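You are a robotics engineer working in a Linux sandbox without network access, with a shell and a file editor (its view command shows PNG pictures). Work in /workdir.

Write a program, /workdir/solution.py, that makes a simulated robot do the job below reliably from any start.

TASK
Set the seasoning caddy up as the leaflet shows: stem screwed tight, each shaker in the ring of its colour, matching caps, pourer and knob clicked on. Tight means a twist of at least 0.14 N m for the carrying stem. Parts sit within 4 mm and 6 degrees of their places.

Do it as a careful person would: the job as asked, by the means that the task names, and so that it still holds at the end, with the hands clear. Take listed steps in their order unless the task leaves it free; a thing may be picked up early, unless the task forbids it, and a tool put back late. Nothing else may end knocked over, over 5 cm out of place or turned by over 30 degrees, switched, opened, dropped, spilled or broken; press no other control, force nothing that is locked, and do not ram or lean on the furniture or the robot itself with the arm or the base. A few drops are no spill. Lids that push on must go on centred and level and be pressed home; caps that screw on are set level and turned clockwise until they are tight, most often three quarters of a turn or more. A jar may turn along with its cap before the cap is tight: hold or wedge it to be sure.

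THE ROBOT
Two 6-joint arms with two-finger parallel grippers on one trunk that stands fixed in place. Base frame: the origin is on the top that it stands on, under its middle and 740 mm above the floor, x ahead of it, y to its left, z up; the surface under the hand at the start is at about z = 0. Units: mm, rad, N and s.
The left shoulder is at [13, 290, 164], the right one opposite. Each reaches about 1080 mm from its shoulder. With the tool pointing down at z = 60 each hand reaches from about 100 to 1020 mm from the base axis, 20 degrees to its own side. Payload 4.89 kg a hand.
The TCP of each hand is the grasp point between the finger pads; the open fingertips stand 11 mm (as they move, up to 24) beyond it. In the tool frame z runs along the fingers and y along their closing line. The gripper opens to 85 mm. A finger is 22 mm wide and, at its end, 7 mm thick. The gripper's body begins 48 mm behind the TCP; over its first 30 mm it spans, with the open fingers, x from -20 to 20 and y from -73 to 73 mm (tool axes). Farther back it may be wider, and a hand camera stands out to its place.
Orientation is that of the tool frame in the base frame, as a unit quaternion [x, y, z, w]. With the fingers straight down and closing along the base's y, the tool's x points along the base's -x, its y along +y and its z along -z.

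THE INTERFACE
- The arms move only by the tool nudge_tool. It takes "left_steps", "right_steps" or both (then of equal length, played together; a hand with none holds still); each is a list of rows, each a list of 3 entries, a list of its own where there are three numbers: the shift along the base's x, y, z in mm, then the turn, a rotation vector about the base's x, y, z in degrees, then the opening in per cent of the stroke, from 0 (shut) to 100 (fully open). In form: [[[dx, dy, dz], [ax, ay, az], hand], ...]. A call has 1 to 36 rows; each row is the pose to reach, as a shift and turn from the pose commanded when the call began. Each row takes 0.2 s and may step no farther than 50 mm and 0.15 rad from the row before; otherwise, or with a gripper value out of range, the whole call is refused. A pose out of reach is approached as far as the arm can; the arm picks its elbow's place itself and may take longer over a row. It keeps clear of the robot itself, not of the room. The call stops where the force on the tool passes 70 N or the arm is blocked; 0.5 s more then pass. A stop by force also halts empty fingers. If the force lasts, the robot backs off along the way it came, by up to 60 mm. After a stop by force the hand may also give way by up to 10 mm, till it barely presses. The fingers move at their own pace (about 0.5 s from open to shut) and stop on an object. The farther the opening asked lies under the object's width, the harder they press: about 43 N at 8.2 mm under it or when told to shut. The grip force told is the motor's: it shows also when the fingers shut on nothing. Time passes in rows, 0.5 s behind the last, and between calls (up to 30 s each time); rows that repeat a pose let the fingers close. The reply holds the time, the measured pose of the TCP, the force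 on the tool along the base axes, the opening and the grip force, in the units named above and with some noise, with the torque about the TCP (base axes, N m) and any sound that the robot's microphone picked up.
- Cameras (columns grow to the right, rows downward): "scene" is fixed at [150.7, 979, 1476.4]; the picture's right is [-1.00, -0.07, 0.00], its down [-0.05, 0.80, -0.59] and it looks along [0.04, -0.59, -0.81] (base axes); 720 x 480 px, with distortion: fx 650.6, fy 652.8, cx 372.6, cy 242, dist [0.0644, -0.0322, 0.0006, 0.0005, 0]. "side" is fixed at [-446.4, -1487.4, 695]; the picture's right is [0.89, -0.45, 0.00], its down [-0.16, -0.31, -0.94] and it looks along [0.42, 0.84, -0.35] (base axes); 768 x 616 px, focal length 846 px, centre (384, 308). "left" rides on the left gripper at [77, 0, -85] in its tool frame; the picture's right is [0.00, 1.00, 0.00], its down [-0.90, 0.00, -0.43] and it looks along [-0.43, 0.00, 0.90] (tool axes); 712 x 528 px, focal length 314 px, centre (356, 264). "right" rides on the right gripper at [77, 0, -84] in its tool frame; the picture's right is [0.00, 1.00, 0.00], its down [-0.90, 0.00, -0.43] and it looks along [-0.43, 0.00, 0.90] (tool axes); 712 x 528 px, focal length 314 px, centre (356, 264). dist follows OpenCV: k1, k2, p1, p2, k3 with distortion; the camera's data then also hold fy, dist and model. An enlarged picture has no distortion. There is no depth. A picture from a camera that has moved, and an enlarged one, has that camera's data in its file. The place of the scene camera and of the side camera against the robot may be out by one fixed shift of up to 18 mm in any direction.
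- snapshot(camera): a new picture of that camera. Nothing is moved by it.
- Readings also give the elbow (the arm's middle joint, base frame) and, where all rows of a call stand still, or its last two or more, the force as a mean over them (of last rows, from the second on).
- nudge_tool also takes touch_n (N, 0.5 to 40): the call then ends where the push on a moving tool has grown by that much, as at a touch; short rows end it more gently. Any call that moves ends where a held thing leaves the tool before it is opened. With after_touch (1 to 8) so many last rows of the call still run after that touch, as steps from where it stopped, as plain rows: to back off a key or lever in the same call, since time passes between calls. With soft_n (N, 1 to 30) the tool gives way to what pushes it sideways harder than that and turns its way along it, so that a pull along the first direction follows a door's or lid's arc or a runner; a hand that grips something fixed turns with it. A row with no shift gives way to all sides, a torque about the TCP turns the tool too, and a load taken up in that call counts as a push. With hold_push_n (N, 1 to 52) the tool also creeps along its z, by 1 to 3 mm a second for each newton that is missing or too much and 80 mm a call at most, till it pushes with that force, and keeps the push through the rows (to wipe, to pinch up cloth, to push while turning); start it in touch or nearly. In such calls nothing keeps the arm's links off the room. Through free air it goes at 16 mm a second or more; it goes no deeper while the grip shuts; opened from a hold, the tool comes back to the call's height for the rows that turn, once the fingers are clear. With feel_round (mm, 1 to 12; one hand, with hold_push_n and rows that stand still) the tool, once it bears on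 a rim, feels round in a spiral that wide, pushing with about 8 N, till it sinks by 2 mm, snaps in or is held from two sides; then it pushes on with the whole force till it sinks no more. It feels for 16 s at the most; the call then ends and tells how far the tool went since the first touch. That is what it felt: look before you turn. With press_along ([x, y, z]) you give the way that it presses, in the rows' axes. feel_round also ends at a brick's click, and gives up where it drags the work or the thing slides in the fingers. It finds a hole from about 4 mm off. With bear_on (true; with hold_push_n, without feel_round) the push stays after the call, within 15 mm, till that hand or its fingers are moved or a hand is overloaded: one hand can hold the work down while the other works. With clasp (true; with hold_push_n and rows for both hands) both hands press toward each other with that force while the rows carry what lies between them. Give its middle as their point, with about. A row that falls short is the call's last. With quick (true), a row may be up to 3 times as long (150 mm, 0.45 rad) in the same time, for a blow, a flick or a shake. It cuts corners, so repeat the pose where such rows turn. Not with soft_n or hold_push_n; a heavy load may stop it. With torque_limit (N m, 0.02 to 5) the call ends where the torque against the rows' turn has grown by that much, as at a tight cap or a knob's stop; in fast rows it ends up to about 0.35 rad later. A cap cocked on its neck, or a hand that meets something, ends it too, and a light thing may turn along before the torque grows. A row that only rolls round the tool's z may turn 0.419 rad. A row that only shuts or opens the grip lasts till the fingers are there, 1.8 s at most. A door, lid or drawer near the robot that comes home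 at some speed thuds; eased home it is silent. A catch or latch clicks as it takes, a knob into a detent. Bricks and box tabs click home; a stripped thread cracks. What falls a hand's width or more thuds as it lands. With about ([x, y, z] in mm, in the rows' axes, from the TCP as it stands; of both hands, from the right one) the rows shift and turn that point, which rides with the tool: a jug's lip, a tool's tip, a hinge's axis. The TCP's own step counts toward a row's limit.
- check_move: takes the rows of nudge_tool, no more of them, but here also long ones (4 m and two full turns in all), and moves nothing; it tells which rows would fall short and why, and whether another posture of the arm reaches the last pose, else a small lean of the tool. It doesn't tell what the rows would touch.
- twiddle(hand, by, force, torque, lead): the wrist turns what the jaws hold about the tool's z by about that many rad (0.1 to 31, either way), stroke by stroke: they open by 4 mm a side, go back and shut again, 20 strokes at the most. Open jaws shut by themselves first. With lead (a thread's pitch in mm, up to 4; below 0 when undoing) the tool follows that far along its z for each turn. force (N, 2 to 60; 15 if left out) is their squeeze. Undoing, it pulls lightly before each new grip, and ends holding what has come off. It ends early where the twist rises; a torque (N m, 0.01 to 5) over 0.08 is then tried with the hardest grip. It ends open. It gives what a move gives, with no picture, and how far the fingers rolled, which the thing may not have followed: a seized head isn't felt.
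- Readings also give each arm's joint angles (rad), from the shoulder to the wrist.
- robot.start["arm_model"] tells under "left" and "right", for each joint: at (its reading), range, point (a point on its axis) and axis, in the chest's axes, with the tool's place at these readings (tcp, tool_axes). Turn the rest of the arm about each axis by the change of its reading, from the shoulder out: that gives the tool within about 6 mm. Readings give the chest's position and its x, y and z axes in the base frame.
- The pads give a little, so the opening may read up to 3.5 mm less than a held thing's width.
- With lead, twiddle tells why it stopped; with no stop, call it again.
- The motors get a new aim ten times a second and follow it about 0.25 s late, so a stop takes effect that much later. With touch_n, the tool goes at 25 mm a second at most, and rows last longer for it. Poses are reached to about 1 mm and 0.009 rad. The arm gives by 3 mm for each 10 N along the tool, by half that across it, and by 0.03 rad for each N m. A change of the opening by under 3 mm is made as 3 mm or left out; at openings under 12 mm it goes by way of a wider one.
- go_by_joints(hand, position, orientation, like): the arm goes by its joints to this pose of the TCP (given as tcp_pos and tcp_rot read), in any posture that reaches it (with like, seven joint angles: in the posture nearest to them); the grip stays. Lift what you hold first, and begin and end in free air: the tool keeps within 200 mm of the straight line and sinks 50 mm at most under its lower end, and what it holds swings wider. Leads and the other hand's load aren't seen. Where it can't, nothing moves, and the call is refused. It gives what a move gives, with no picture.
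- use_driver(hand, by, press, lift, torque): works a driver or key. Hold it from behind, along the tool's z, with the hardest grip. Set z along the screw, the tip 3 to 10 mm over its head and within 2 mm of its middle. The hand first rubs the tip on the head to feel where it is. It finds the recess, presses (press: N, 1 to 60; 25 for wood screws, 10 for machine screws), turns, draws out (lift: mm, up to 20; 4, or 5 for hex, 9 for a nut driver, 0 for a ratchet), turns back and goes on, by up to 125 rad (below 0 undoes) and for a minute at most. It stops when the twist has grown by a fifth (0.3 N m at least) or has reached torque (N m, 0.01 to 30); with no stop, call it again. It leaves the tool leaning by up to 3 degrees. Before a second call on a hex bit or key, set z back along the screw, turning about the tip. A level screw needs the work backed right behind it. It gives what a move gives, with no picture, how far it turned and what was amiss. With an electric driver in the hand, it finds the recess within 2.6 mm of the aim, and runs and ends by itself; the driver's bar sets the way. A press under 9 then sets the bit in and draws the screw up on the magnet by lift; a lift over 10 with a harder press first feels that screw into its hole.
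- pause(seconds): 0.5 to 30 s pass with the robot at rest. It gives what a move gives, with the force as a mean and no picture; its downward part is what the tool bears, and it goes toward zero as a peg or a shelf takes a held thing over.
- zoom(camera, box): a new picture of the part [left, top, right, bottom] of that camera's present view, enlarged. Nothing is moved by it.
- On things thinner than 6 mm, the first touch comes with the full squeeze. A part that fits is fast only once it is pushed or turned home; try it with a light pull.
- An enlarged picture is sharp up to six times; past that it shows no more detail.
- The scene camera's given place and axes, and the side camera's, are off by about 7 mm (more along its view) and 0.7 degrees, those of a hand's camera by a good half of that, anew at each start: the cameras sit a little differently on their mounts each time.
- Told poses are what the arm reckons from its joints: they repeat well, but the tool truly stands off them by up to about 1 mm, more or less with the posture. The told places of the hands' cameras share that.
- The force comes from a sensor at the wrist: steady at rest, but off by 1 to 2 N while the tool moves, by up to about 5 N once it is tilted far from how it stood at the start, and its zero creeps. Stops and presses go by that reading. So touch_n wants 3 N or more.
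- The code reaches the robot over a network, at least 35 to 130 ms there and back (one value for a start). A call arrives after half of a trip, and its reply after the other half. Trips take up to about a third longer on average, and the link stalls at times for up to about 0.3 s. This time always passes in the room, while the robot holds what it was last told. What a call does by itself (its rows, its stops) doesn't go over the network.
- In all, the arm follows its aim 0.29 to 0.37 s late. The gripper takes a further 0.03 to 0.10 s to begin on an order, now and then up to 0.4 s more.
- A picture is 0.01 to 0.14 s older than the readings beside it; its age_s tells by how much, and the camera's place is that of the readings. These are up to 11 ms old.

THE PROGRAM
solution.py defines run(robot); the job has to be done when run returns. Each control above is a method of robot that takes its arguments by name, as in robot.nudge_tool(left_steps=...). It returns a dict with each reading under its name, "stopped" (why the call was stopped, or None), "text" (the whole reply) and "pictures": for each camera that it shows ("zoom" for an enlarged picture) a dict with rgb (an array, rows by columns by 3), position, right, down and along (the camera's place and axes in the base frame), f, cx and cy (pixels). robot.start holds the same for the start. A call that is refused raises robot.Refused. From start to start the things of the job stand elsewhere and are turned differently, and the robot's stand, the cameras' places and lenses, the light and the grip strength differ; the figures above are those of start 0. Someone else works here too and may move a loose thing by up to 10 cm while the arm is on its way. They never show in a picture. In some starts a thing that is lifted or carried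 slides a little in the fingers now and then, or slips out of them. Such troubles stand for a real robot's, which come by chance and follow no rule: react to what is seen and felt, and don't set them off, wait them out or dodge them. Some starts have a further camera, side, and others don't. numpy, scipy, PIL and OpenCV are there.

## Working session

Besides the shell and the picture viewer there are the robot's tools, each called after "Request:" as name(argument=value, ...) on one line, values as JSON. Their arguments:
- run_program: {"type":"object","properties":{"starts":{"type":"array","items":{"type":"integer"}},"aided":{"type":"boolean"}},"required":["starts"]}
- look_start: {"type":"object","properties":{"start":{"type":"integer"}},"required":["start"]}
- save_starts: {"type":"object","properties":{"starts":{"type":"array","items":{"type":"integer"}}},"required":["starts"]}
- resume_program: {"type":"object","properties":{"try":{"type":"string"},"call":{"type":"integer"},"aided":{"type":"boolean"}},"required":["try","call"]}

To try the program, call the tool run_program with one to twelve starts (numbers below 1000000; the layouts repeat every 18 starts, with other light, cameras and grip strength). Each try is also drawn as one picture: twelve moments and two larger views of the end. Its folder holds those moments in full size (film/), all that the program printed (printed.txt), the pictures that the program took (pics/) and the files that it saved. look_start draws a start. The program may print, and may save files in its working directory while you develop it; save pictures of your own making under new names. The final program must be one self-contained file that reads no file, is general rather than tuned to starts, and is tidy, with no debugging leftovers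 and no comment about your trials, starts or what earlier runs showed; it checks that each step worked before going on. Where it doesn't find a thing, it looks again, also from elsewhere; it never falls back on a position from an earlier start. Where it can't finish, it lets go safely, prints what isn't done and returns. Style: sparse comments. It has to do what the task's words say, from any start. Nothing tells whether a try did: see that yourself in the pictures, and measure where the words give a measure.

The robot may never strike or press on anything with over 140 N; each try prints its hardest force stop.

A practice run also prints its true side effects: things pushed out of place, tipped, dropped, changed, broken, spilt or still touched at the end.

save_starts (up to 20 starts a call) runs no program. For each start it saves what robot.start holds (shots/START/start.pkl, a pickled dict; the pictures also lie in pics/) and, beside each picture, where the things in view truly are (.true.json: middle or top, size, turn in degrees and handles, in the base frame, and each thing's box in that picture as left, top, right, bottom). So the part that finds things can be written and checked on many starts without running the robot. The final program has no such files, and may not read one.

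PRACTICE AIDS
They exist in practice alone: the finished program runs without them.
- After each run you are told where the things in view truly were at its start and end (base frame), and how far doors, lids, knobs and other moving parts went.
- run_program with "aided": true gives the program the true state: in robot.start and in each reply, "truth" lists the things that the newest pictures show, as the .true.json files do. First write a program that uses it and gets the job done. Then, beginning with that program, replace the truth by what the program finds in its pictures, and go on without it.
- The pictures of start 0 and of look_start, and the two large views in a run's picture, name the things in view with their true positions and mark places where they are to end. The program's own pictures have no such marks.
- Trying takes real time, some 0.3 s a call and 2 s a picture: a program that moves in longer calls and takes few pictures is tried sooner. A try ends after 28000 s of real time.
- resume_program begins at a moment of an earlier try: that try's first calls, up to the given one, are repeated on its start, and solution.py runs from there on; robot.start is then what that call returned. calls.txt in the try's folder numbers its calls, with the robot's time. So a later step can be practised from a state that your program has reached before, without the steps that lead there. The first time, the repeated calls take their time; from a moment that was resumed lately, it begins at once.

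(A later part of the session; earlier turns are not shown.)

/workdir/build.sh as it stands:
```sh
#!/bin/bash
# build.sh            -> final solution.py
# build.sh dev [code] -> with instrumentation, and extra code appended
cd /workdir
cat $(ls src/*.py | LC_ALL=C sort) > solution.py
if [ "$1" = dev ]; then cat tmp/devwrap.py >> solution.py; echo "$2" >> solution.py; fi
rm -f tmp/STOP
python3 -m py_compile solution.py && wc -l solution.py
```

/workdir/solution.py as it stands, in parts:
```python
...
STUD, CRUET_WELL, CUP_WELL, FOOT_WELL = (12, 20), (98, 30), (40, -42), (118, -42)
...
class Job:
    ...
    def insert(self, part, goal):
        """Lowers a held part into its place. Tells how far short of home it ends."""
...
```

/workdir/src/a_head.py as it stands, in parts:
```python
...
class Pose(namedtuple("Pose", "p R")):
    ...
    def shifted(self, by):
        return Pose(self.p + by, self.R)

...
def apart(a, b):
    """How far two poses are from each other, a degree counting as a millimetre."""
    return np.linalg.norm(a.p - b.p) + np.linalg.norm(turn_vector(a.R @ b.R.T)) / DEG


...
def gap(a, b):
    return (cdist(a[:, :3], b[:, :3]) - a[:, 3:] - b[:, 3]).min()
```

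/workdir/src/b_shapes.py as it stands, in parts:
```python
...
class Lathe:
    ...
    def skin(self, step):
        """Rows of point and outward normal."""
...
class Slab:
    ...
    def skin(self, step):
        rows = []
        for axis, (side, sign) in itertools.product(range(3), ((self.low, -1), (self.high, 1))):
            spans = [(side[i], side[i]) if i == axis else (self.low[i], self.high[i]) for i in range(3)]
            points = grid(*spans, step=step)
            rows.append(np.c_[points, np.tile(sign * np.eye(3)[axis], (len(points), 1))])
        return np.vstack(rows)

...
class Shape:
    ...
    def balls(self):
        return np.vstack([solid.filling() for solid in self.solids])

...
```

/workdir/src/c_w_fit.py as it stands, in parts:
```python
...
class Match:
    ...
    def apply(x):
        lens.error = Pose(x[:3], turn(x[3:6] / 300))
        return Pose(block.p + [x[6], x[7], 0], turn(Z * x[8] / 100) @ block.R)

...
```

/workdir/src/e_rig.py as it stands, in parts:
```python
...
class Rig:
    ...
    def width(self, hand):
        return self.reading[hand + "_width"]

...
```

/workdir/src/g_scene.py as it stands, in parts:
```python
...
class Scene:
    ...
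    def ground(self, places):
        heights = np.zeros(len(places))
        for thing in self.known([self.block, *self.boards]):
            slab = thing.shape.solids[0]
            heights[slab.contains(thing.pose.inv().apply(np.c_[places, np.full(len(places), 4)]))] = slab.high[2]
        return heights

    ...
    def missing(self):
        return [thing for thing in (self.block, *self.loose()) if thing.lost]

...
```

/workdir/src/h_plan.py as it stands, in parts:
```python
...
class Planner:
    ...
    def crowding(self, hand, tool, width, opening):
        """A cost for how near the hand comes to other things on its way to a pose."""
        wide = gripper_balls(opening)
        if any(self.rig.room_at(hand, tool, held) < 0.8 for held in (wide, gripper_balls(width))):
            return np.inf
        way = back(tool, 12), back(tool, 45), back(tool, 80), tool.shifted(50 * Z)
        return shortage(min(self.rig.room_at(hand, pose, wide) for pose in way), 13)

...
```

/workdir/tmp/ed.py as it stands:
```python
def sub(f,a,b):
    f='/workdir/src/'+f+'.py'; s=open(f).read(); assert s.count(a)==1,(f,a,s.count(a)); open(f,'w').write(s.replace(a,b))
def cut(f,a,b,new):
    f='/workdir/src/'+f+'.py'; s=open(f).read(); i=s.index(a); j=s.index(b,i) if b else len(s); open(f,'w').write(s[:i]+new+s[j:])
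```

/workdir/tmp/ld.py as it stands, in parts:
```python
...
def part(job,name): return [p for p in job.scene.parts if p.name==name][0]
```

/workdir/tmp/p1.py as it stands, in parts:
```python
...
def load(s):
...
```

```bash
cd /workdir && cat src/b_shapes.py src/d_arm.py
```

```text
# ---------------------------------------------------------------- shapes

def circle(radius, z, centre=(0, 0), step=2.5):
    """Rows of point and tangent round a level circle."""
    a = np.linspace(0, 2 * np.pi, max(8, int(2 * np.pi * radius / step)), endpoint=False)
    cos, sin = np.cos(a), np.sin(a)
    return np.c_[centre[0] + radius * cos, centre[1] + radius * sin, z + 0 * a, -sin, cos, 0 * a]


def stroke(a, b, step=2.5):
    """Rows of point and tangent along a straight edge."""
    points = row_of(a, b, step)
    return np.c_[(points[1:] + points[:-1]) / 2, np.tile(unit(points[-1] - points[0]), (len(points) - 1, 1))]


class Lathe:
    """A solid of revolution about an upright axis, given by corners (height, radius)."""

    def __init__(self, *corners, centre=(0, 0)):
        self.corners, self.centre = np.array(corners, float), np.array([*centre, 0.0])
        self.heights = self.corners[:, 0] + 1e-4 * np.arange(len(corners))
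        self.edges = np.vstack([circle(r, z, centre) for z, r in corners])
        slopes = [(a, b) for a, b in zip(self.corners, self.corners[1:]) if b[0] - a[0] > 2.5]
        self.flanks = np.vstack([stroke([a[1], 0, a[0]], [b[1], 0, b[0]]) for a, b in slopes])

    def radius(self, z):
        return np.interp(z, self.heights, self.corners[:, 1], left=0, right=0)

    def contains(self, points):
        x, y, z = np.moveaxis(points - self.centre, -1, 0)
        return x * x + y * y < np.maximum(self.radius(z) - 0.15, 0) ** 2

    def outline(self, eye):
        x, y, z = eye - self.centre
        r, _, height, dr, _, dz = self.flanks.T
        cos = np.tile((r + dr / dz * (z - height)) / max(np.hypot(x, y), 1e-6), 2)
        a = np.arctan2(y, x) + np.repeat([1, -1], len(r)) * np.arccos(np.clip(cos, -1, 1))
        r, _, height, dr, _, dz = np.tile(self.flanks, (2, 1)).T
        rims = np.c_[self.centre + np.c_[r * np.cos(a), r * np.sin(a), height], dr * np.cos(a), dr * np.sin(a), dz]
        return np.vstack([self.edges, rims[np.abs(cos) < 1]])

    def skin(self, step):
        """Rows of point and outward normal."""
        path = [(self.corners[0, 0], 0), *self.corners, (self.corners[-1, 0], 0)]
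        rows = []
        for a, b in zip(path, path[1:]):
            for r, _, z, dr, _, dz in stroke([a[1], 0, a[0]], [b[1], 0, b[0]], step):
                ring = circle(r, z, self.centre, step)
                rows.append(np.c_[ring[:, :3], dz * ring[:, 4], -dz * ring[:, 3], np.full(len(ring), -dr)])
        return np.vstack(rows)

    def filling(self):
        low, high = self.corners[[0, -1], 0]
        rows = []
        for z in row_of([low + 4], [high - 4], 6)[:, 0]:
            r = self.radius(z)
            size = min(r, z - low, high - z)
            middle = circle(r - size, z, self.centre, 1.5 * size)[:, :3] if r > size else self.centre + z * Z
            rows.append(balls(middle, size))
        return np.vstack(rows)


class Slab:
    """A box between two corners."""

    def __init__(self, low, high):
        self.low, self.high = np.array(low, float), np.array(high, float)
        corners = np.array(list(itertools.product(*zip(low, high))), float)
        step = max(2.5, np.max(self.high - self.low) / 50)
        self.edges = np.vstack([stroke(a, b, step) for a, b in itertools.combinations(corners, 2)
                                if np.count_nonzero(a - b) == 1])

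    def contains(self, points):
        return np.all((points > self.low + 0.02) & (points < self.high - 0.02), -1)

    def outline(self, eye):
        return self.edges

    def skin(self, step):
        rows = []
        for axis, (side, sign) in itertools.product(range(3), ((self.low, -1), (self.high, 1))):
            spans = [(side[i], side[i]) if i == axis else (self.low[i], self.high[i]) for i in range(3)]
            points = grid(*spans, step=step)
            rows.append(np.c_[points, np.tile(sign * np.eye(3)[axis], (len(points), 1))])
        return np.vstack(rows)

    def filling(self):
        size = max(np.min(self.high - self.low) / 2, np.max(self.high - self.low) / 40)
        inset = np.minimum(size, (self.high - self.low) / 2)
        return balls(grid(*zip(self.low + inset, self.high - inset), step=1.4 * size), size)


class Shape:
    """Solids less a hollow, edges drawn on them, and `paint`: (colour, lowest z, highest z) or (colour, rows of skin).
    `contrast` tells how well its edges show against the table."""

    def __init__(self, *solids, hollow=None, marks=(), paint=(), contrast=1.0):
        self.solids, self.hollow, self.contrast = solids, hollow, contrast
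        self.marks = np.vstack([np.zeros((0, 6)), *marks])
        self.skin = np.vstack([solid.skin(4.0) for solid in solids])
        low, high = self.skin[:, :3].min(0), self.skin[:, :3].max(0)
        self.middle, self.size, self.top = (low + high) / 2, np.max(high - low), high[2]
        self.round = len(solids) == 1 and isinstance(solids[0], Lathe)
        self.paint = []
        for colour, *where in paint:
            z = self.skin[:, 2]
            rows = where[0] if len(where) == 1 else self.skin[(z >= where[0]) & (z <= where[1])]
            self.paint.append((colour, rows[np.random.default_rng(0).permutation(len(rows))[:160]]))
        painted = np.vstack([rows[:, :3] for _, rows in self.paint])
        self.anchor, self.spread = painted.mean(0), np.sqrt(painted.var(0).sum())
        self.grain = 1.5 if self.size < 200 else 4.0
        if self.round:
            self.anchor[:2] = 0

    @cached_property
    def balls(self):
        return np.vstack([solid.filling() for solid in self.solids])

    def in_sight(self, rows, eye):
        rays = rows[:, None, :3] + np.geomspace(1.0, 100, 12)[:, None] * unit(eye - rows[:, :3])[:, None]
        inside = np.any([solid.contains(rays) for solid in self.solids], 0)
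        if self.hollow:
            inside &= ~self.hollow.contains(rays)
        return rows[~inside.any(1)]

    def outline(self, eye):
        """Rows of point and tangent along the edges that show from `eye`."""
        return self.in_sight(np.vstack([self.marks] + [solid.outline(eye) for solid in self.solids]), eye)

    def patches(self, eye):
        """For each painted colour, the points that face `eye`."""
        return [(colour, rows[(unit(eye - rows[:, :3]) * rows[:, 3:]).sum(1) > 0.3, :3]) for colour, rows in self.paint]


def level(points):
    """Rows of skin that face up."""
    return np.c_[points[:, :3], np.tile(Z, (len(points), 1))]


DECK, FLOOR = 30.0, 12.0
RINGS = {"red": (-116, 40), "black": (-48, 40), "yellow": (-116, -28), "blue": (-48, -28)}
STUD, CRUET_WELL, CUP_WELL, FOOT_WELL = (12, 20), (98, 30), (40, -42), (118, -42)

BLOCK = Shape(Slab((-150, -75, 0), (150, 75, DECK)), Lathe((32, 3), (43, 3), (44, 2), centre=STUD),
              marks=[circle(28.9, DECK, ring, 4) for ring in RINGS.values()]
              + [circle(26.05, DECK, CRUET_WELL, 4), circle(17.15, DECK, CUP_WELL, 4),
                 circle(7.13, DECK, FOOT_WELL), circle(9, 32, STUD)],
              paint=[(colour, level(circle(26.5, DECK, ring))) for colour, ring in RINGS.items()])
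STEM = Shape(Lathe((0, 8), (87, 8), (87, 12.3), (111.5, 12.3), (112, 5), (122.5, 5), (124, 3.5)),
             paint=[("metal", 0, 124)])
KNOB = Shape(Lathe((0, 12), (12, 12), (19, 19), (28, 19), (34, 12)), paint=[("brown", 0, 34)])
CRUET = Shape(Lathe((0, 23), (2, 25), (72, 25), (82, 21.5), (91, 12), (110, 12)), marks=[circle(8.3, 110)],
              paint=[("green", 0, 110)])
POURER = Shape(Lathe((0, 4.4), (4, 6.3), (16, 6.3), (16, 10.5), (27.5, 10.5), (28, 4.6), (54, 2)),
               paint=[("black", 1, 15), ("metal", 17, 54)], contrast=0.8)
SCOOP = Shape(Lathe((0.5, 15.5), (1.5, 16), (31.5, 16)), Slab((15, -5.9, 22.3), (85.8, 5.9, 31.5)),
              Lathe((0.5, 5.5), (22, 5.5), centre=(78, 0)), hollow=Lathe((2.5, 13.4), (33, 13.4)),
              marks=[circle(13, 32), circle(13, 3)], paint=[("metal", 0, 32)])
LEAFLET = Shape(Slab((-210, 0, 0), (210, 297, 2)), paint=[("white", 1.5, 2)])
BOARD = Shape(Slab((-120, -120, 0), (120, 120, 8)), paint=[("white", 7.5, 8)])
PEG_BOARD = Shape(Slab((-125, -120, 0), (125, 120, 8)), Lathe((8, 2.5), (18, 2.5), centre=(-80, 70)),
                  Lathe((8, 4.5), (18, 4.5), centre=(0, 70)), Lathe((8, 10), (26, 10), centre=(80, 70)),
                  marks=[circle(6.5, 26, (80, 70))], paint=[("white", 7.5, 8)])


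def cap_shape(colour):
    return Shape(Lathe((0, 22), (14.5, 22), (16, 20.5)), hollow=Lathe((-1, 20), (1.5, 18.7), (12.5, 18.7)),
                 marks=[circle(18.3, 1.5), circle(18.3, 12)], paint=[(colour, 0, 16)])


def shaker_shape(colour):
    return Shape(Lathe((0, 20), (2, 22), (58, 22), (62, 18), (72, 18), (74, 16)),
                 marks=[circle(22, 28.4), circle(22, 50.4)], paint=[(colour, 30, 49), ("white", 63, 74)])


# ---------------------------------------------------------------- the robot's shape

STROKE = 85.0
UPPER_ARM, FOREARM, WRIST, TOOL, SIDESTEP = 425.0, 392.0, 100.0, 242.0, 134.0


def tip(opening):
    """How far the fingertips stand beyond the TCP; they swing on links."""
    return np.sqrt(57.0 ** 2 - (opening / 2 - 5) ** 2) - 32.3


@lru_cache(256)
def gripper_balls(opening):
    """The gripper in the tool frame, as rows of centre and radius."""
    y, z = opening / 2, tip(opening)
    knuckle = np.array([0, y + 7.7, z - 45.6])
    joint = np.array([0, 56 + 7 * min(1, opening / 45), -64 - 0.28 * opening])
    finger = [balls(grid((-7.5, 7.5), (y + 3.5, y + 3.5), (z - 34, z - 3.5), step=5.1), 3.7),
              balls(grid((-4, 4), (y + 10, y + 10), (z - 40, z - 10), step=8), 4.2)]
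    for x in (-8, 8):
        outer = knuckle + [x, 17.5, -6]
        finger += [balls(row_of(outer, joint + x * X, 10), 7.5), balls(knuckle + [x, 8, -2], 7.5),
                   balls(row_of(knuckle + x * X, [1.6 * x, 12.7, -78], 12), 7.5)]
    finger = np.vstack(finger + [balls([0, 45, -80], 14)])
    body = [balls(grid((0, 0), (-12, 12), (-64, -64), step=12), 17),
            balls(grid((0, 0), (-24, 24), (-84, -84), step=24), 21),
            balls(grid((-18, 18), (-18, 18), (-113, -113), step=18), 16),
            balls([[0, 0, -132], [0, 0, -155]], 41), balls([[81, 0, -99]], 22), balls([[53, 0, -116]], 13),
            balls([[-42, 0, -92], [-42, 0, -112]], 19)]
    return np.vstack([finger, finger * [1, -1, 1, 1]] + body)


MAST = np.vstack([balls(grid((-20, 15), (-18, 18), (20, 60), step=20), 32),
                  balls(grid((-100, 45), (-10, 10), (108, 108), step=20), 26),
                  balls(row_of((-10, 0, 110), (-170, 0, 790), 30), 35), balls((-140, 0, 910), 110)])


class Arm:
    """Kinematics of one arm in its elbow-up posture; the left arm mirrors the right one."""

    def __init__(self, start, hand):
        model = start["arm_model"][hand]
        self.mirror = np.array([1.0, -1.0 if hand == "left" else 1.0, 1.0])
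        self.origin = np.array(start["chest position"]) + model["point"][0]
        self.limits = np.delete(np.array(model["range"]), 2, 0) + [0.04, -0.04]
        self.limits[4] = 0.3, np.pi - 0.3
        foot = self.origin * [1, 1, 0]
        self.column = np.vstack([balls(foot, 78), balls(row_of(foot + 45 * Z, foot + 185 * Z, 28), 63)])
        self.collar = balls(circle(54, 78, foot[:2], 20)[:, :3], 24)
        self.collar = np.vstack([self.collar - [0, 0, drop, 0] for drop in (0, 25, 50)])

    def frames(self, q):
        heading = turn(Z * q[0])
        ahead, side = heading[:, 0], heading[:, 1]
        elbow = UPPER_ARM * (np.sin(q[1]) * ahead + np.cos(q[1]) * Z)
        wrist = elbow + FOREARM * (np.sin(q[1] + q[2]) * ahead + np.cos(q[1] + q[2]) * Z)
        pitched = heading @ turn(Y * (q[1] + q[2] - q[3]))
        R = pitched @ turn(X * (np.pi / 2 - q[4])) @ DOWN @ turn(Z * q[5])
        return side, elbow, wrist, pitched[:, 0], R

    def pose(self, q):
        side, _, wrist, link, R = self.frames(q)
        p = wrist + SIDESTEP * side + WRIST * link + TOOL * R[:, 2]
        return Pose(self.origin + p * self.mirror, R * np.outer(self.mirror, self.mirror))

    def joints(self, pose, strict=True):
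        """Joint angles for a tool pose, or None where it is out of reach."""
        R = pose.R * np.outer(self.mirror, self.mirror)
        w = (pose.p - self.origin) * self.mirror - TOOL * R[:, 2]
        out = np.hypot(w[0], w[1])
        if out < SIDESTEP + (12 if strict else 0):
            return None
        pan = np.arctan2(w[1], w[0]) - np.arcsin(SIDESTEP / out)
        R = turn(-Z * pan) @ R
        lean, pitch = np.arcsin(np.clip(-R[1, 2], -1, 1)), np.arctan2(-R[0, 2], -R[2, 2])
        spin = (turn(Y * pitch) @ turn(-X * lean) @ DOWN).T @ R
        x, z = np.sqrt(out ** 2 - SIDESTEP ** 2) - WRIST * np.cos(pitch), w[2] + WRIST * np.sin(pitch)
        bend = (x * x + z * z - UPPER_ARM ** 2 - FOREARM ** 2) / (2 * UPPER_ARM * FOREARM)
        if strict and abs(bend) > 0.96:
            return None
        bend = np.arccos(np.clip(bend, -1, 1))
        lift = np.arctan2(x, z) - np.arctan2(FOREARM * np.sin(bend), UPPER_ARM + FOREARM * np.cos(bend))
        q = np.array([pan, lift, bend, lift + bend - pitch, lean + np.pi / 2, np.arctan2(spin[1, 0], spin[0, 0])])
        inside = np.all((q >= self.limits[:, 0]) & (q <= self.limits[:, 1]))
        return q if inside or not strict else None

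    def links(self, q):
        """Balls round the upper arm, the forearm and the wrist."""
        side, elbow, wrist, link, R = self.frames(q)
        centre = wrist + SIDESTEP * side + WRIST * link

        def chain(a, b, count, radius):
            return balls(self.origin + np.linspace(a, b, count) * self.mirror, radius)

        upper = [chain(60 * side, 150 * side, 4, 63), chain(138 * side, 138 * side + 0.2 * elbow, 3, 63),
                 chain(138 * side + 0.28 * elbow, 138 * side + 0.8 * elbow, 8, 48),
                 chain(elbow, elbow + 150 * side, 5, 64)]
        fore = [chain(elbow + 7 * side, wrist + 7 * side, 13, 44)]
        hand = [chain(wrist - 12 * side, wrist + SIDESTEP * side, 6, 43),
                chain(centre - 122 * link, centre, 5, 43),
                chain(centre - 22 * R[:, 2], centre + 62 * R[:, 2], 4, 42)]
        return np.vstack(upper), np.vstack(fore), np.vstack(hand)
```

```bash
cd /workdir && cat src/c_view.py src/c_w_fit.py
```

```text
# ---------------------------------------------------------------- pictures

HUES = {"red": (2, 13), "brown": (24, 10), "yellow": (52, 14), "green": (70, 13), "blue": (222, 16)}
COLOURS = [*HUES, "black", "white", "metal"]
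BINS = 8


def ramp(value, zero, one):
    return np.clip((value - zero) / (one - zero), 0, 1)


def colour_shares(rgb, table):
    """How far each pixel is of each of COLOURS; `table` is the table's brightness."""
    hue, saturation, value = cv2.split(cv2.cvtColor(rgb, cv2.COLOR_RGB2HSV))
    vivid = ramp(saturation, 0.15, 0.33) * ramp(value / table, 0.15, 0.35)
    shares = [vivid * np.exp(-(((hue - middle + 180) % 360 - 180) / width) ** 4) for middle, width in HUES.values()]
    plain = 1 - ramp(saturation * value / np.maximum(value, table), 0.15, 0.3)
    return shares + [plain * ramp(value / table, 1.15, 0.55), plain * ramp(value / table, 0.9, 1.4), plain]


def edge_shares(rgb):
    """How clearly an edge of each of BINS directions passes near each pixel."""
    dx, dy = (cv2.Sobel(rgb, cv2.CV_32F, *order, scale=1 / 8) for order in ((1, 0), (0, 1)))
    xx, yy, xy = ((a * b).sum(2) for a, b in ((dx, dx), (dy, dy), (dx, dy)))
    near = cv2.getStructuringElement(cv2.MORPH_ELLIPSE, (5, 5))
    shares = []
    for a in np.arange(BINS) * 2 * np.pi / BINS:
        aligned = np.maximum((yy - xx) * float(np.cos(a)) - 2 * xy * float(np.sin(a)), 0) / (xx + yy + 16)
        shares.append(cv2.GaussianBlur(cv2.dilate(aligned ** 2, near), (0, 0), 1.5))
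    return np.maximum(shares - 0.6 * np.roll(shares, BINS // 2, 0), 0)


def camera_pose(picture):
    axes = np.array([picture["right"], picture["down"], picture["along"]], float).T
    return Pose(np.array(picture["position"], float), Rotation.from_matrix(axes).as_matrix())


def screened(eye, points, screens):
    """Which points are hidden from `eye` by some balls."""
    rays, centres = (points - eye).astype(np.float32), (screens[:, :3] - eye).astype(np.float32)
    far = np.linalg.norm(rays, axis=1, keepdims=True)
    along = rays / far @ centres.T
    inside = along ** 2 - (centres ** 2).sum(1) + screens[:, 3].astype(np.float32) ** 2
    return ((inside > 0) & (along > 0) & (along < far)).any(1)


class Lens:
    """A hand camera: its mount, the error of that mount and its colour cast."""

    def __init__(self, picture, tool):
        self.mount = tool.inv() @ camera_pose(picture)
        self.f, self.centre = picture["f"], np.array([picture["cx"], picture["cy"]])
        self.size = np.array(picture["rgb"].shape[1::-1], float)
        self.error = at()
        self.gain = np.ones(3, np.float32)

    def box(self, tool, point, size):
        local = (tool @ self.mount @ self.error).inv().apply(point)
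        depth = max(local[2], 1)
        half = np.clip(size * self.f / depth / self.size[1], 1 / 6, 0.95) * self.size / 2
        middle = np.clip(self.centre + self.f * local[:2] / depth, half, self.size - half)
        return np.r_[middle - half, middle + half]


class View:
    """One picture; `blind` are the robot's balls and `depth` is the distance to what it looks at."""

    def __init__(self, picture, lens, blind, depth):
        self.told, self.lens, self.f = camera_pose(picture), lens, picture["f"]
        self.centre = np.array([picture["cx"], picture["cy"]]) - 0.5
        self.image = cv2.GaussianBlur(np.asarray(picture["rgb"], np.uint8), (0, 0), 0.8)
        self.size = np.array(self.image.shape[1::-1])
        self.depth, self.blind, self.cache = depth, self.within(blind), {}
        self.open = np.ones(self.size[::-1] // 6, np.uint8)
        self.hide(blind)

    @property
    def pose(self):
        return self.told @ self.lens.error

    def rays(self, pixels):
        return np.c_[(pixels - self.centre) / self.f, np.ones(len(pixels))] @ self.pose.R.T

    def pixels(self, points):
        local = self.pose.inv().apply(points)
        return self.centre + self.f * local[..., :2] / np.maximum(local[..., 2:], 1e-3)

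    def within(self, some):
        corners = self.rays(np.array([[0, 0], [1, 0], [1, 1], [0, 1]]) * self.size)
        inward = unit(np.cross(corners, np.roll(corners, -1, 0)))
        return some[((some[:, :3] - self.pose.p) @ inward.T).min(1) > -some[:, 3] - 10]

    def hide(self, some):
        """Leaves what lies behind these balls out of all later searches."""
        rows, columns = np.nonzero(self.open)
        pixels = (np.c_[columns, rows] + 0.5) * self.size / self.open.shape[::-1]
        for batch in np.array_split(self.within(some), len(some) // 200 + 1):
            gone = screened(self.pose.p, self.pose.p + 1e4 * self.rays(pixels), batch)
            self.open[rows[gone], columns[gone]] = 0
        for maps in self.cache.values():
            maps *= self.mask(maps.shape[:0:-1])

    def mask(self, size):
        return np.pad(cv2.resize(self.open, size, interpolation=cv2.INTER_NEAREST_EXACT)[1:-1, 1:-1], 1)

    def maps(self, grain):
        """Edge and colour shares as 1 to 255 in cells `grain` mm wide; 0 where nothing can be seen."""
        if grain not in self.cache:
            size = np.round(self.size / max(2.0, grain * self.f / self.depth)).astype(int)
            fine = cv2.resize(self.image, 2 * size, interpolation=cv2.INTER_AREA) * self.lens.gain
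            coarse, mask = cv2.resize(fine, size, interpolation=cv2.INTER_AREA), self.mask(size)
            table = np.percentile(coarse.max(2)[mask >= mask.max()], 30) + 1
            shares = [cv2.resize(share, size, interpolation=cv2.INTER_AREA) for share in edge_shares(fine)]
            shares += [cv2.blur(share, (3, 3)) for share in colour_shares(coarse, table)]
            self.cache[grain] = (1 + 254 * np.clip(shares, 0, 1)).astype(np.uint8) * mask
        return self.cache[grain]

    def lookup(self, grain, channels, points, shifts):
        """The maps' values at each point under each shift."""
        maps = self.maps(grain)
        scale = maps.shape[:0:-1] / self.size
        K = np.c_[np.diag(self.f * scale), (self.centre + 0.5) * scale]
        K = np.vstack([K, Z]) @ self.pose.R.T
        u, v, w = (K @ shifts.T).astype(np.float32)[..., None] + (K @ (points - self.pose.p).T).astype(np.float32)[:, None]
        w = np.maximum(w, 1e-3)
        u, v = (np.clip(c / w, 0, n - 1).astype(np.int32) for c, n in ((u, maps.shape[2]), (v, maps.shape[1])))
        return maps.take((np.int32(channels) * maps.shape[1] + v) * maps.shape[2] + u)

    def frames(self, points, margin=4):
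        pixels = self.pixels(points)
        return np.all((pixels > margin) & (pixels < self.size - 1 - margin), -1)

    def sees(self, points, screens=NO_BALLS):
        seen = self.frames(points)
        seen[seen] = ~screened(self.pose.p, points[seen], np.vstack([self.blind, self.within(screens)]))
        return seen

    def sample(self, pixels):
        pixels = np.asarray(pixels, np.float32)
        return cv2.remap(self.image, pixels[..., 0], pixels[..., 1], cv2.INTER_LINEAR,
                         borderMode=cv2.BORDER_REPLICATE).astype(np.float32)

    def edges(self, points, tangents, reach):
        """Finds an edge within `reach` mm of each point. Gives the direction and distance to it,
        the mm that a pixel spans there, how clear an edge it is (0 to 1) and its heading in the picture."""
        normals = unit(np.cross(points - self.pose.p, tangents))
        pixels, ahead, beside = self.pixels(points + 0.1 * np.array([0 * points, tangents, normals]))
        along = unit(ahead - pixels)
        across = along[:, ::-1] * [1, -1]
        span = 0.1 / ((beside - pixels) * across).sum(1)
        reach = max(reach / np.median(np.abs(span)), 1.5)
        steps = np.arange(-int(reach) - 3, int(reach) + 4)
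        lines = pixels[:, None] + steps[:, None] * across[:, None]
        before, middle, after = (self.sample(lines + k * along[:, None]) for k in (-1.5, 0, 1.5))
        strip = (before + middle + after) / 3
        slope = np.linalg.norm(strip[:, 2:] - strip[:, :-2], axis=2) / 2
        skew = np.linalg.norm(after - before, axis=2)[:, 2:-2] / 3
        a, b, c = slope[:, :-2], slope[:, 1:-1], slope[:, 2:]
        clear = ((b >= a) & (b > c)) * b ** 2 / (b ** 2 + 4 * skew ** 2 + 9)
        offsets = steps[2:-2] + 0.5 * (a - c) / np.minimum(a - 2 * b + c, -1e-3)
        best = (clear * b ** 0.25 * np.exp(-(steps[2:-2] / reach) ** 2)).argmax(1)
        pick = np.arange(len(points)), best
        return normals, offsets[pick] * span, np.abs(span), clear[pick], np.arctan2(along[:, 1], along[:, 0])


# ---------------------------------------------------------------- fitting shapes to pictures

TABLE = (-40, 720), (-660, 660)
FREE = np.array([8, 8, 8, 0.2, 0.2, 0.2])
RESTING = np.array([8, 8, 1.5, 0.06, 0.06, 0.2])
FLAT = np.array([8, 8, 0.01, 1e-4, 1e-4, 0.2])
PINCHED = np.array([4, 0.5, 4, 0.01, 0.12, 0.05])
UNMOVED = np.array([0.25, 0.5, 0.25, 0.01, 0.006, 0.02])
SEATED = np.array([2, 2, 0.7, 0.003, 0.003, 0.01])


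def bare_table(places):
    return np.zeros(len(places))


class Match:
    """A shape that is looked for in some views. `screens` may hide it and nothing shows below `floor`;
    a colour that cannot be seen counts as agreeing by `trust`, and with full trust colours do not count."""

    def __init__(self, shape, views, screens=NO_BALLS, floor=-np.inf, trust=0.2):
        self.shape, self.views, self.screens, self.floor, self.trust = shape, views, screens, floor, trust

    def outlines(self, pose):
        for view in self.views:
            rows = self.shape.outline(pose.inv().apply(view.pose.p))
            points, tangents = pose.apply(rows[:, :3]), rows[:, 3:] @ pose.R.T
            seen = view.sees(points, self.screens) & (points[:, 2] > self.floor)
            if seen.sum() > 5:
                yield view, points[seen], tangents[seen]

    def refine(self, pose, reaches=(4, 3, 2, 1.5, 1, 0.7), slack=FREE, axes=np.eye(3)):
        """Draws the outline onto the edges. `slack` is how freely it shifts along and turns about `axes`."""
        travelled = np.zeros(6)
        for reach in reaches:
            found = [(points, *view.edges(points, tangents, reach)) for view, points, tangents in self.outlines(pose)]
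            if not found:
                break
            points, normals, misses, spans, clear, _ = map(np.concatenate, zip(*found))
            middle = pose.apply(self.shape.middle)
            J = np.c_[normals @ axes, np.cross(points - middle, normals) @ axes]
            noise = np.hypot(reach / 4, 0.5 * spans)
            step = np.zeros(6)
            for widen in (2, 1, 1):
                weights = clear / (widen ** 2 * noise ** 2 + (misses - J @ step) ** 2) / 4
                step = np.linalg.solve(J.T * weights @ J + np.diag(slack ** -2.0),
                                       J.T * weights @ misses - travelled * slack ** -2.0)
            travelled += step
            R = turn(axes @ step[3:])
            pose = Pose(middle + axes @ step[:3] + R @ (pose.p - middle), R @ pose.R)
        return pose

    def support(self, pose):
        """The share of the outline that lies on clear edges, in which each direction counts alike."""
        hits, counts = np.zeros(4), np.full(4, 8.0)
        for view, points, tangents in self.outlines(pose):
            _, misses, spans, clear, heading = view.edges(points, tangents, 1.0)
            sector = np.round((heading - np.angle(np.exp(2j * heading).sum()) / 2) * 4 / np.pi).astype(int) % 4
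            hits += np.bincount(sector, clear * np.exp(-(misses / np.hypot(0.7, spans)) ** 2), 4)
            counts += np.bincount(sector, None, 4)
        return np.average(np.sqrt(hits / counts), weights=np.sqrt(counts)) ** 2

    def colouring(self, pose):
        """How well the least fitting colour agrees; of many, one may be spoilt by glare."""
        shares = {colour: [[self.trust] * 6] for colour, _ in self.shape.paint}
        for view in self.views:
            for colour, points in self.shape.patches(pose.inv().apply(view.pose.p)):
                points = pose.apply(points)
                points = points[view.sees(points, self.screens) & (points[:, 2] > self.floor)]
                values = view.lookup(1.5, BINS + COLOURS.index(colour), points, np.zeros((1, 3)))
                shares[colour].append(values[values > 0] / 255)
        return sorted(np.concatenate(values).mean() for values in shares.values())[len(shares) // 3]

    def quality(self, pose):
        if self.trust == 1:
            return self.support(pose)
        return self.support(pose) / self.shape.contrast * (0.2 + 0.8 * ramp(self.colouring(pose), 0.05, 0.4))

    def sweep(self, views, pose, shifts):
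        """Rough scores of a pose under each of many shifts."""
        sums, counts = np.zeros((2, 1 + len(self.shape.paint), len(shifts)))
        site = pose.shifted(shifts.mean(0))
        for view in views:
            eye = site.inv().apply(view.pose.p)
            rows = self.shape.outline(eye)
            rows = rows[site.apply(rows[:, :3])[:, 2] > self.floor]
            rows = rows[(np.arange(60) * 0.618 % 1 * len(rows)).astype(int)]
            du, dv = (view.pixels(site.apply(rows[:, :3] + rows[:, 3:])) - view.pixels(site.apply(rows[:, :3]))).T
            groups = [(np.round(np.arctan2(dv, du) / np.pi * BINS) % BINS, rows[:, :3])]
            groups += [(BINS + COLOURS.index(colour), points[:10]) for colour, points in self.shape.patches(eye)]
            for i, (channels, points) in enumerate(groups):
                values = view.lookup(self.shape.grain, channels, pose.apply(points), shifts)
                sums[i] += values.sum(1) / 255
                counts[i] += np.count_nonzero(values, 1)
        return sums[0] / (counts[0] + 25) * (0.4 + ((sums[1:] + 0.6) / (counts[1:] + 2)).mean(0))

    def best(self, trials, slack=FREE, axes=np.eye(3), keep=5):
        """The best fit and its quality, from trials: lists of (pose, shifts) that lie close together."""
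        rough = []
        for trial in trials:
            pose, shifts = trial[0]
            site = pose.apply(self.shape.middle) + shifts.mean(0)
            views = [view for view in self.views if len(view.within(balls(site, self.shape.size / 3)))]
            scored = []
            for pose, shifts in trial:
                scores = self.sweep(views, pose, shifts)
                scored.append((scores.max(), pose.shifted(shifts[scores.argmax()]), views))
            rough += sorted(scored, key=first, reverse=True)[:max(3, keep // len(trials))]
        fits = [(0.0, None)]
        for _, pose, views in sorted(rough, key=first, reverse=True)[:keep]:
            near = Match(self.shape, views, self.screens, self.floor, self.trust)
            pose = near.refine(pose, np.geomspace(2.5 * self.shape.grain, 0.8, 7), slack, axes)
            fits.append((near.quality(pose), pose))
        return max(fits, key=first)

    def shown(self, pose):
        """The share of the outline that is open to the best view."""
        return max((len(points) / len(self.shape.outline(pose.inv().apply(view.pose.p)))
                    for view, points, _ in self.outlines(pose)), default=0)

    def track(self, pose, spans, turns, slack, axes=np.eye(3), keep=3):
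        """The quality and pose of a shape that has stayed near `pose`; a fit farther off has to be clearly better."""
        near = self.refine(pose, slack=slack, axes=axes)
        fits = [(self.quality(near), near)]
        if fits[0][0] < 0.7:
            fits.append(self.best(self.around(pose, spans, turns, axes), slack, axes, keep))
        quality, fit = fits[-1] if fits[-1][0] > 1.1 * fits[0][0] else fits[0]
        return quality, Pose(fit.p, swing(pose.axis, fit.axis) @ pose.R) if self.shape.round else fit

    def sites(self, height, ground):
        """Places on the table with the shape's colours and a closed outline, the likeliest first."""
        places = grid(*TABLE, step=5)
        size = len(np.unique(places[:, 0])), -1
        points = np.c_[places, ground(places) + height]
        colours = [BINS + COLOURS.index(colour) for colour, _ in self.shape.paint]
        total = seen = 0
        for view in self.views:
            values = view.lookup(1.5, np.r_[:BINS, colours][:, None], points, np.zeros((1, 3))) / np.float32(255)
            sharp = np.dstack([value.reshape(size) for value in (*values, np.sign(values[0]))])
            soft = cv2.GaussianBlur(sharp, (0, 0), self.shape.spread / 7)
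            closed = np.exp(np.log(soft[..., :BINS] + 1e-4).mean(2, keepdims=True))
            total, seen = total + np.dstack([closed, soft[..., BINS:-1]]), seen + soft[..., -1:]
        score = (total / (seen + 0.5)).prod(2)
        peaks = np.flatnonzero((score == cv2.dilate(score, np.ones((9, 9)))) & (score > 0.02 * score.max()))
        return places[peaks[np.argsort(-score.ravel()[peaks])]]

    def resting(self, tilt, ground, sites=slice(5), yaws=(-np.pi, np.pi)):
        """Trials of the shape as it rests at `tilt` in any heading, round given sites or a slice of the likeliest."""
        shape, step = self.shape, 2 * self.shape.grain
        R = turn(X * tilt)
        rest = Pose(-R @ shape.anchor * [1, 1, 0] - (shape.skin[:, :3] @ R[2]).min() * Z, R)
        count = 1 if shape.round and abs(np.sin(tilt)) < 0.01 else int(np.ptp(yaws) * shape.size / 4 / step) + 1
        poses = [at(yaw=yaw) @ rest for yaw in np.linspace(*yaws, count, endpoint=False)]
        if isinstance(sites, slice):
            sites = self.sites(rest.apply(shape.anchor)[2], ground)[sites]
        radius = 13 + 0.8 * shape.spread
        disc = grid((-radius, radius), (-radius, radius), step=step)
        disc = disc[np.hypot(*disc.T) <= radius]
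        return [[(pose, shifts) for pose in poses]
                for shifts in (np.c_[site + disc, ground(site + disc)] for site in sites)]

    def around(self, pose, spans, turns=(0 * Z,), axes=np.eye(3)):
        """A trial near a known pose: shifted by up to `spans` along `axes`, and turned by each of `turns`."""
        shifts = grid(*((-span, span) for span in spans), step=2 * self.shape.grain) @ axes.T
        middle = pose.apply(self.shape.middle)
        return [[(Pose(middle + R @ (pose.p - middle), R @ pose.R), shifts) for R in (turn(axes @ t) for t in turns)]]


def calibrate(lens, views, block):
    """Finds the error of a camera's mount from its views of the block. Gives the block's pose and the views that agree."""
    sightings = []
    for view in views:
        match = Match(BLOCK, [view])
        _, pose = match.best(match.around(block, (24, 24, 0), np.outer([-3, 0, 3], Z * DEG)), FLAT, keep=2)
        pose = match.refine(pose or block, (4, 3, 2, 1.5, 1, 0.7))
        if match.support(pose) > 0.55:
            points = next(match.outlines(pose))[1][::6]
            sightings.append((view, pose.inv().apply(points), view.pixels(points)))

    def apply(x):
        lens.error = Pose(x[:3], turn(x[3:6] / 300))
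        return Pose(block.p + [x[6], x[7], 0], turn(Z * x[8] / 100) @ block.R)

    def misses(x):
        pose = apply(x)
        return [(view.pixels(pose.apply(points)) - pixels).ravel() * view.depth / view.f
                for view, points, pixels in sightings]

    fit = least_squares(lambda x: np.concatenate(misses(x) + [0.1 * x]), np.zeros(9), loss="soft_l1", f_scale=0.5)
    return apply(fit.x), [view for (view, *_), miss in zip(sightings, misses(fit.x)) if np.abs(miss).mean() < 0.6]
```

```bash
cd /workdir && cat > tmp/e19.py <<'EOF'
import sys; sys.path.insert(0,'tmp')
from ed import sub
sub('f_parts','(*STUD, 144), 12, "click",','(*STUD, 144), 12, "plug",')
sub('f_parts','(*ring, 74.8), 11, "click", grips)','(*ring, 74.8), 11, "lid", grips)')
sub('f_parts','(*CRUET_WELL, 106), 16, "click", grips','(*CRUET_WELL, 106), 16, "plug", grips')
sub('f_parts','''    Fingertips press it home at `crown`."""''','''    A "plug" is pushed home while held; a "lid" takes more force, so fingertips press it home at `crown`."""''')
sub('i_job','if part.fastening == "click" and rig.snaps == snaps:','if part.fastening == "plug" and rig.snaps == snaps:')
sub('i_job','part.fastening != "click")','part.fastening in (None, "screw"))')
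sub('i_job','self.troubles = Trouble, robot.Refused','self.troubles = Trouble, robot.Refused, np.linalg.LinAlgError')
EOF
python3 tmp/e19.py && ./build.sh && awk 'length>120{print FILENAME":"FNR": "$0}' src/*.py; python3 - <<'EOF'
import ast,collections,re
src=open('/workdir/solution.py').read(); t=ast.parse(src)
names=collections.Counter(re.findall(r'[A-Za-z_][A-Za-z_0-9]*',src))
defs=set()
for n in ast.walk(t):
    if isinstance(n,(ast.FunctionDef,ast.ClassDef)): defs.add(n.name)
    if isinstance(n,ast.Name) and isinstance(n.ctx,ast.Store): defs.add(n.id)
    if isinstance(n,ast.Attribute) and isinstance(n.ctx,ast.Store): defs.add(n.attr)
    if isinstance(n,ast.arg): defs.add(n.arg)
    if isinstance(n,ast.alias): defs.add(n.asname or n.name)
print([d for d in defs if names[d]<2])
for f in ast.walk(t):
    if isinstance(f,ast.FunctionDef):
        st={n.id for n in ast.walk(f) if isinstance(n,ast.Name) and isinstance(n.ctx,ast.Store)}|{a.arg for a in f.args.args}
        ld={n.id for n in ast.walk(f) if isinstance(n,ast.Name) and isinstance(n.ctx,ast.Load)}
        u=st-ld-{'_','self'}
        if u: print(f.name,u)
EOF
```

```text
1908 solution.py
src/c_view.py:124:         u, v, w = (K @ shifts.T).astype(np.float32)[..., None] + (K @ (points - self.pose.p).T).astype(np.float32)[:, None]
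src/c_w_fit.py:169:     """Finds the error of a camera's mount from its views of the block. Gives the block's pose and the views that agree."""
src/e_rig.py:123:         if len(self.load[hand]) and (self.width(hand) < self.asked[hand] + 3 or "left the tool" in str(reply["stopped"])):
src/g_scene.py:47:         depth = self.ground(pose.apply(thing.shape.middle)[None, :2])[0] - pose.apply(thing.shape.skin[:, :3])[:, 2].min()
src/h_plan.py:114:             key = hand, hold.width, *np.round(np.r_[in_hand.p, 10 * in_hand.axis, in_hand.R[0] * (not part.shape.round)])
src/h_plan.py:180:         spot = max(spots, key=lambda spot: min(gap(balls(spot, 0), others), 110) - np.linalg.norm(spot - part.middle) / 20)
src/h_plan.py:185:                 pose = Pose(np.r_[(spot - R @ part.shape.middle)[:2], ground - (part.shape.skin[:, :3] @ R[2]).min()], R)
src/i_job.py:201:             if apart(goal, planned) < 12 and self.planner.crowding(hand, goal.shifted(3 * Z), width, width + 6) < np.inf:
src/i_job.py:278:         missing = [thing for thing in scene.missing() if thing in (scene.block, part) or not (thing.sought or part.hand)]
['__matmul__']
outline {'eye'}
```

```bash
cd /workdir && cat > tmp/e20.py <<'EOF'
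import sys; sys.path.insert(0,'tmp')
from ed import sub
sub('c_view','''        u, v, w = (K @ shifts.T).astype(np.float32)[..., None] + (K @ (points - self.pose.p).T).astype(np.float32)[:, None]
''','''        shifts, points = ((K @ rows.T).astype(np.float32) for rows in (shifts, points - self.pose.p))
        u, v, w = shifts[..., None] + points[:, None]
''')
sub('c_w_fit','''"""Finds the error of a camera's mount from its views of the block. Gives the block's pose and the views that agree."""''',
 '''"""Finds the error of a camera's mount from views of the block. Gives the block's pose and the views that agree."""''')
sub('e_rig','''        if len(self.load[hand]) and (self.width(hand) < self.asked[hand] + 3 or "left the tool" in str(reply["stopped"])):
''','''        empty = self.width(hand) < self.asked[hand] + 3 or "left the tool" in str(reply["stopped"])
        if empty and len(self.load[hand]):
''')
sub('g_scene','''        depth = self.ground(pose.apply(thing.shape.middle)[None, :2])[0] - pose.apply(thing.shape.skin[:, :3])[:, 2].min()
''','''        lowest = pose.apply(thing.shape.skin[:, :3])[:, 2].min()
        depth = self.ground(pose.apply(thing.shape.middle)[None, :2])[0] - lowest
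''')
sub('h_plan','''            key = hand, hold.width, *np.round(np.r_[in_hand.p, 10 * in_hand.axis, in_hand.R[0] * (not part.shape.round)])
''','''            heading = in_hand.R[0] * (not part.shape.round)
            key = hand, hold.width, *np.round(np.r_[in_hand.p, 10 * in_hand.axis, heading])
''')
sub('h_plan','''        spot = max(spots, key=lambda spot: min(gap(balls(spot, 0), others), 110) - np.linalg.norm(spot - part.middle) / 20)
''','''        spot = max(spots, key=lambda p: min(gap(balls(p, 0), others), 110) - np.linalg.norm(p - part.middle) / 20)
''')
sub('h_plan','''                pose = Pose(np.r_[(spot - R @ part.shape.middle)[:2], ground - (part.shape.skin[:, :3] @ R[2]).min()], R)
''','''                height = ground - (part.shape.skin[:, :3] @ R[2]).min()
                pose = Pose(np.r_[(spot - R @ part.shape.middle)[:2], height], R)
''')
sub('i_job','''            if apart(goal, planned) < 12 and self.planner.crowding(hand, goal.shifted(3 * Z), width, width + 6) < np.inf:
''','''            crowding = self.planner.crowding(hand, goal.shifted(3 * Z), width, width + 6)
            if apart(goal, planned) < 12 and crowding < np.inf:
''')
sub('i_job','''        missing = [thing for thing in scene.missing() if thing in (scene.block, part) or not (thing.sought or part.hand)]
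''','''        missing = [thing for thing in scene.missing()
                   if thing in (scene.block, part) or not (thing.sought or part.hand)]
''')
EOF
python3 tmp/e20.py && ./build.sh && awk 'length>120{print FILENAME":"FNR": "$0}' src/*.py; diff -r bak/src017 src | grep -c '^[<>]'; ./build.sh dev "LIMIT_T=1700; LIMIT_TRIES=8"; python3 -c "print([s%18 for s in (90,93,97,103,105,107,111,115,121,123,125,126)])"
```

```text
1915 solution.py
39
2033 solution.py
[0, 3, 7, 13, 15, 17, 3, 7, 13, 15, 17, 0]
```

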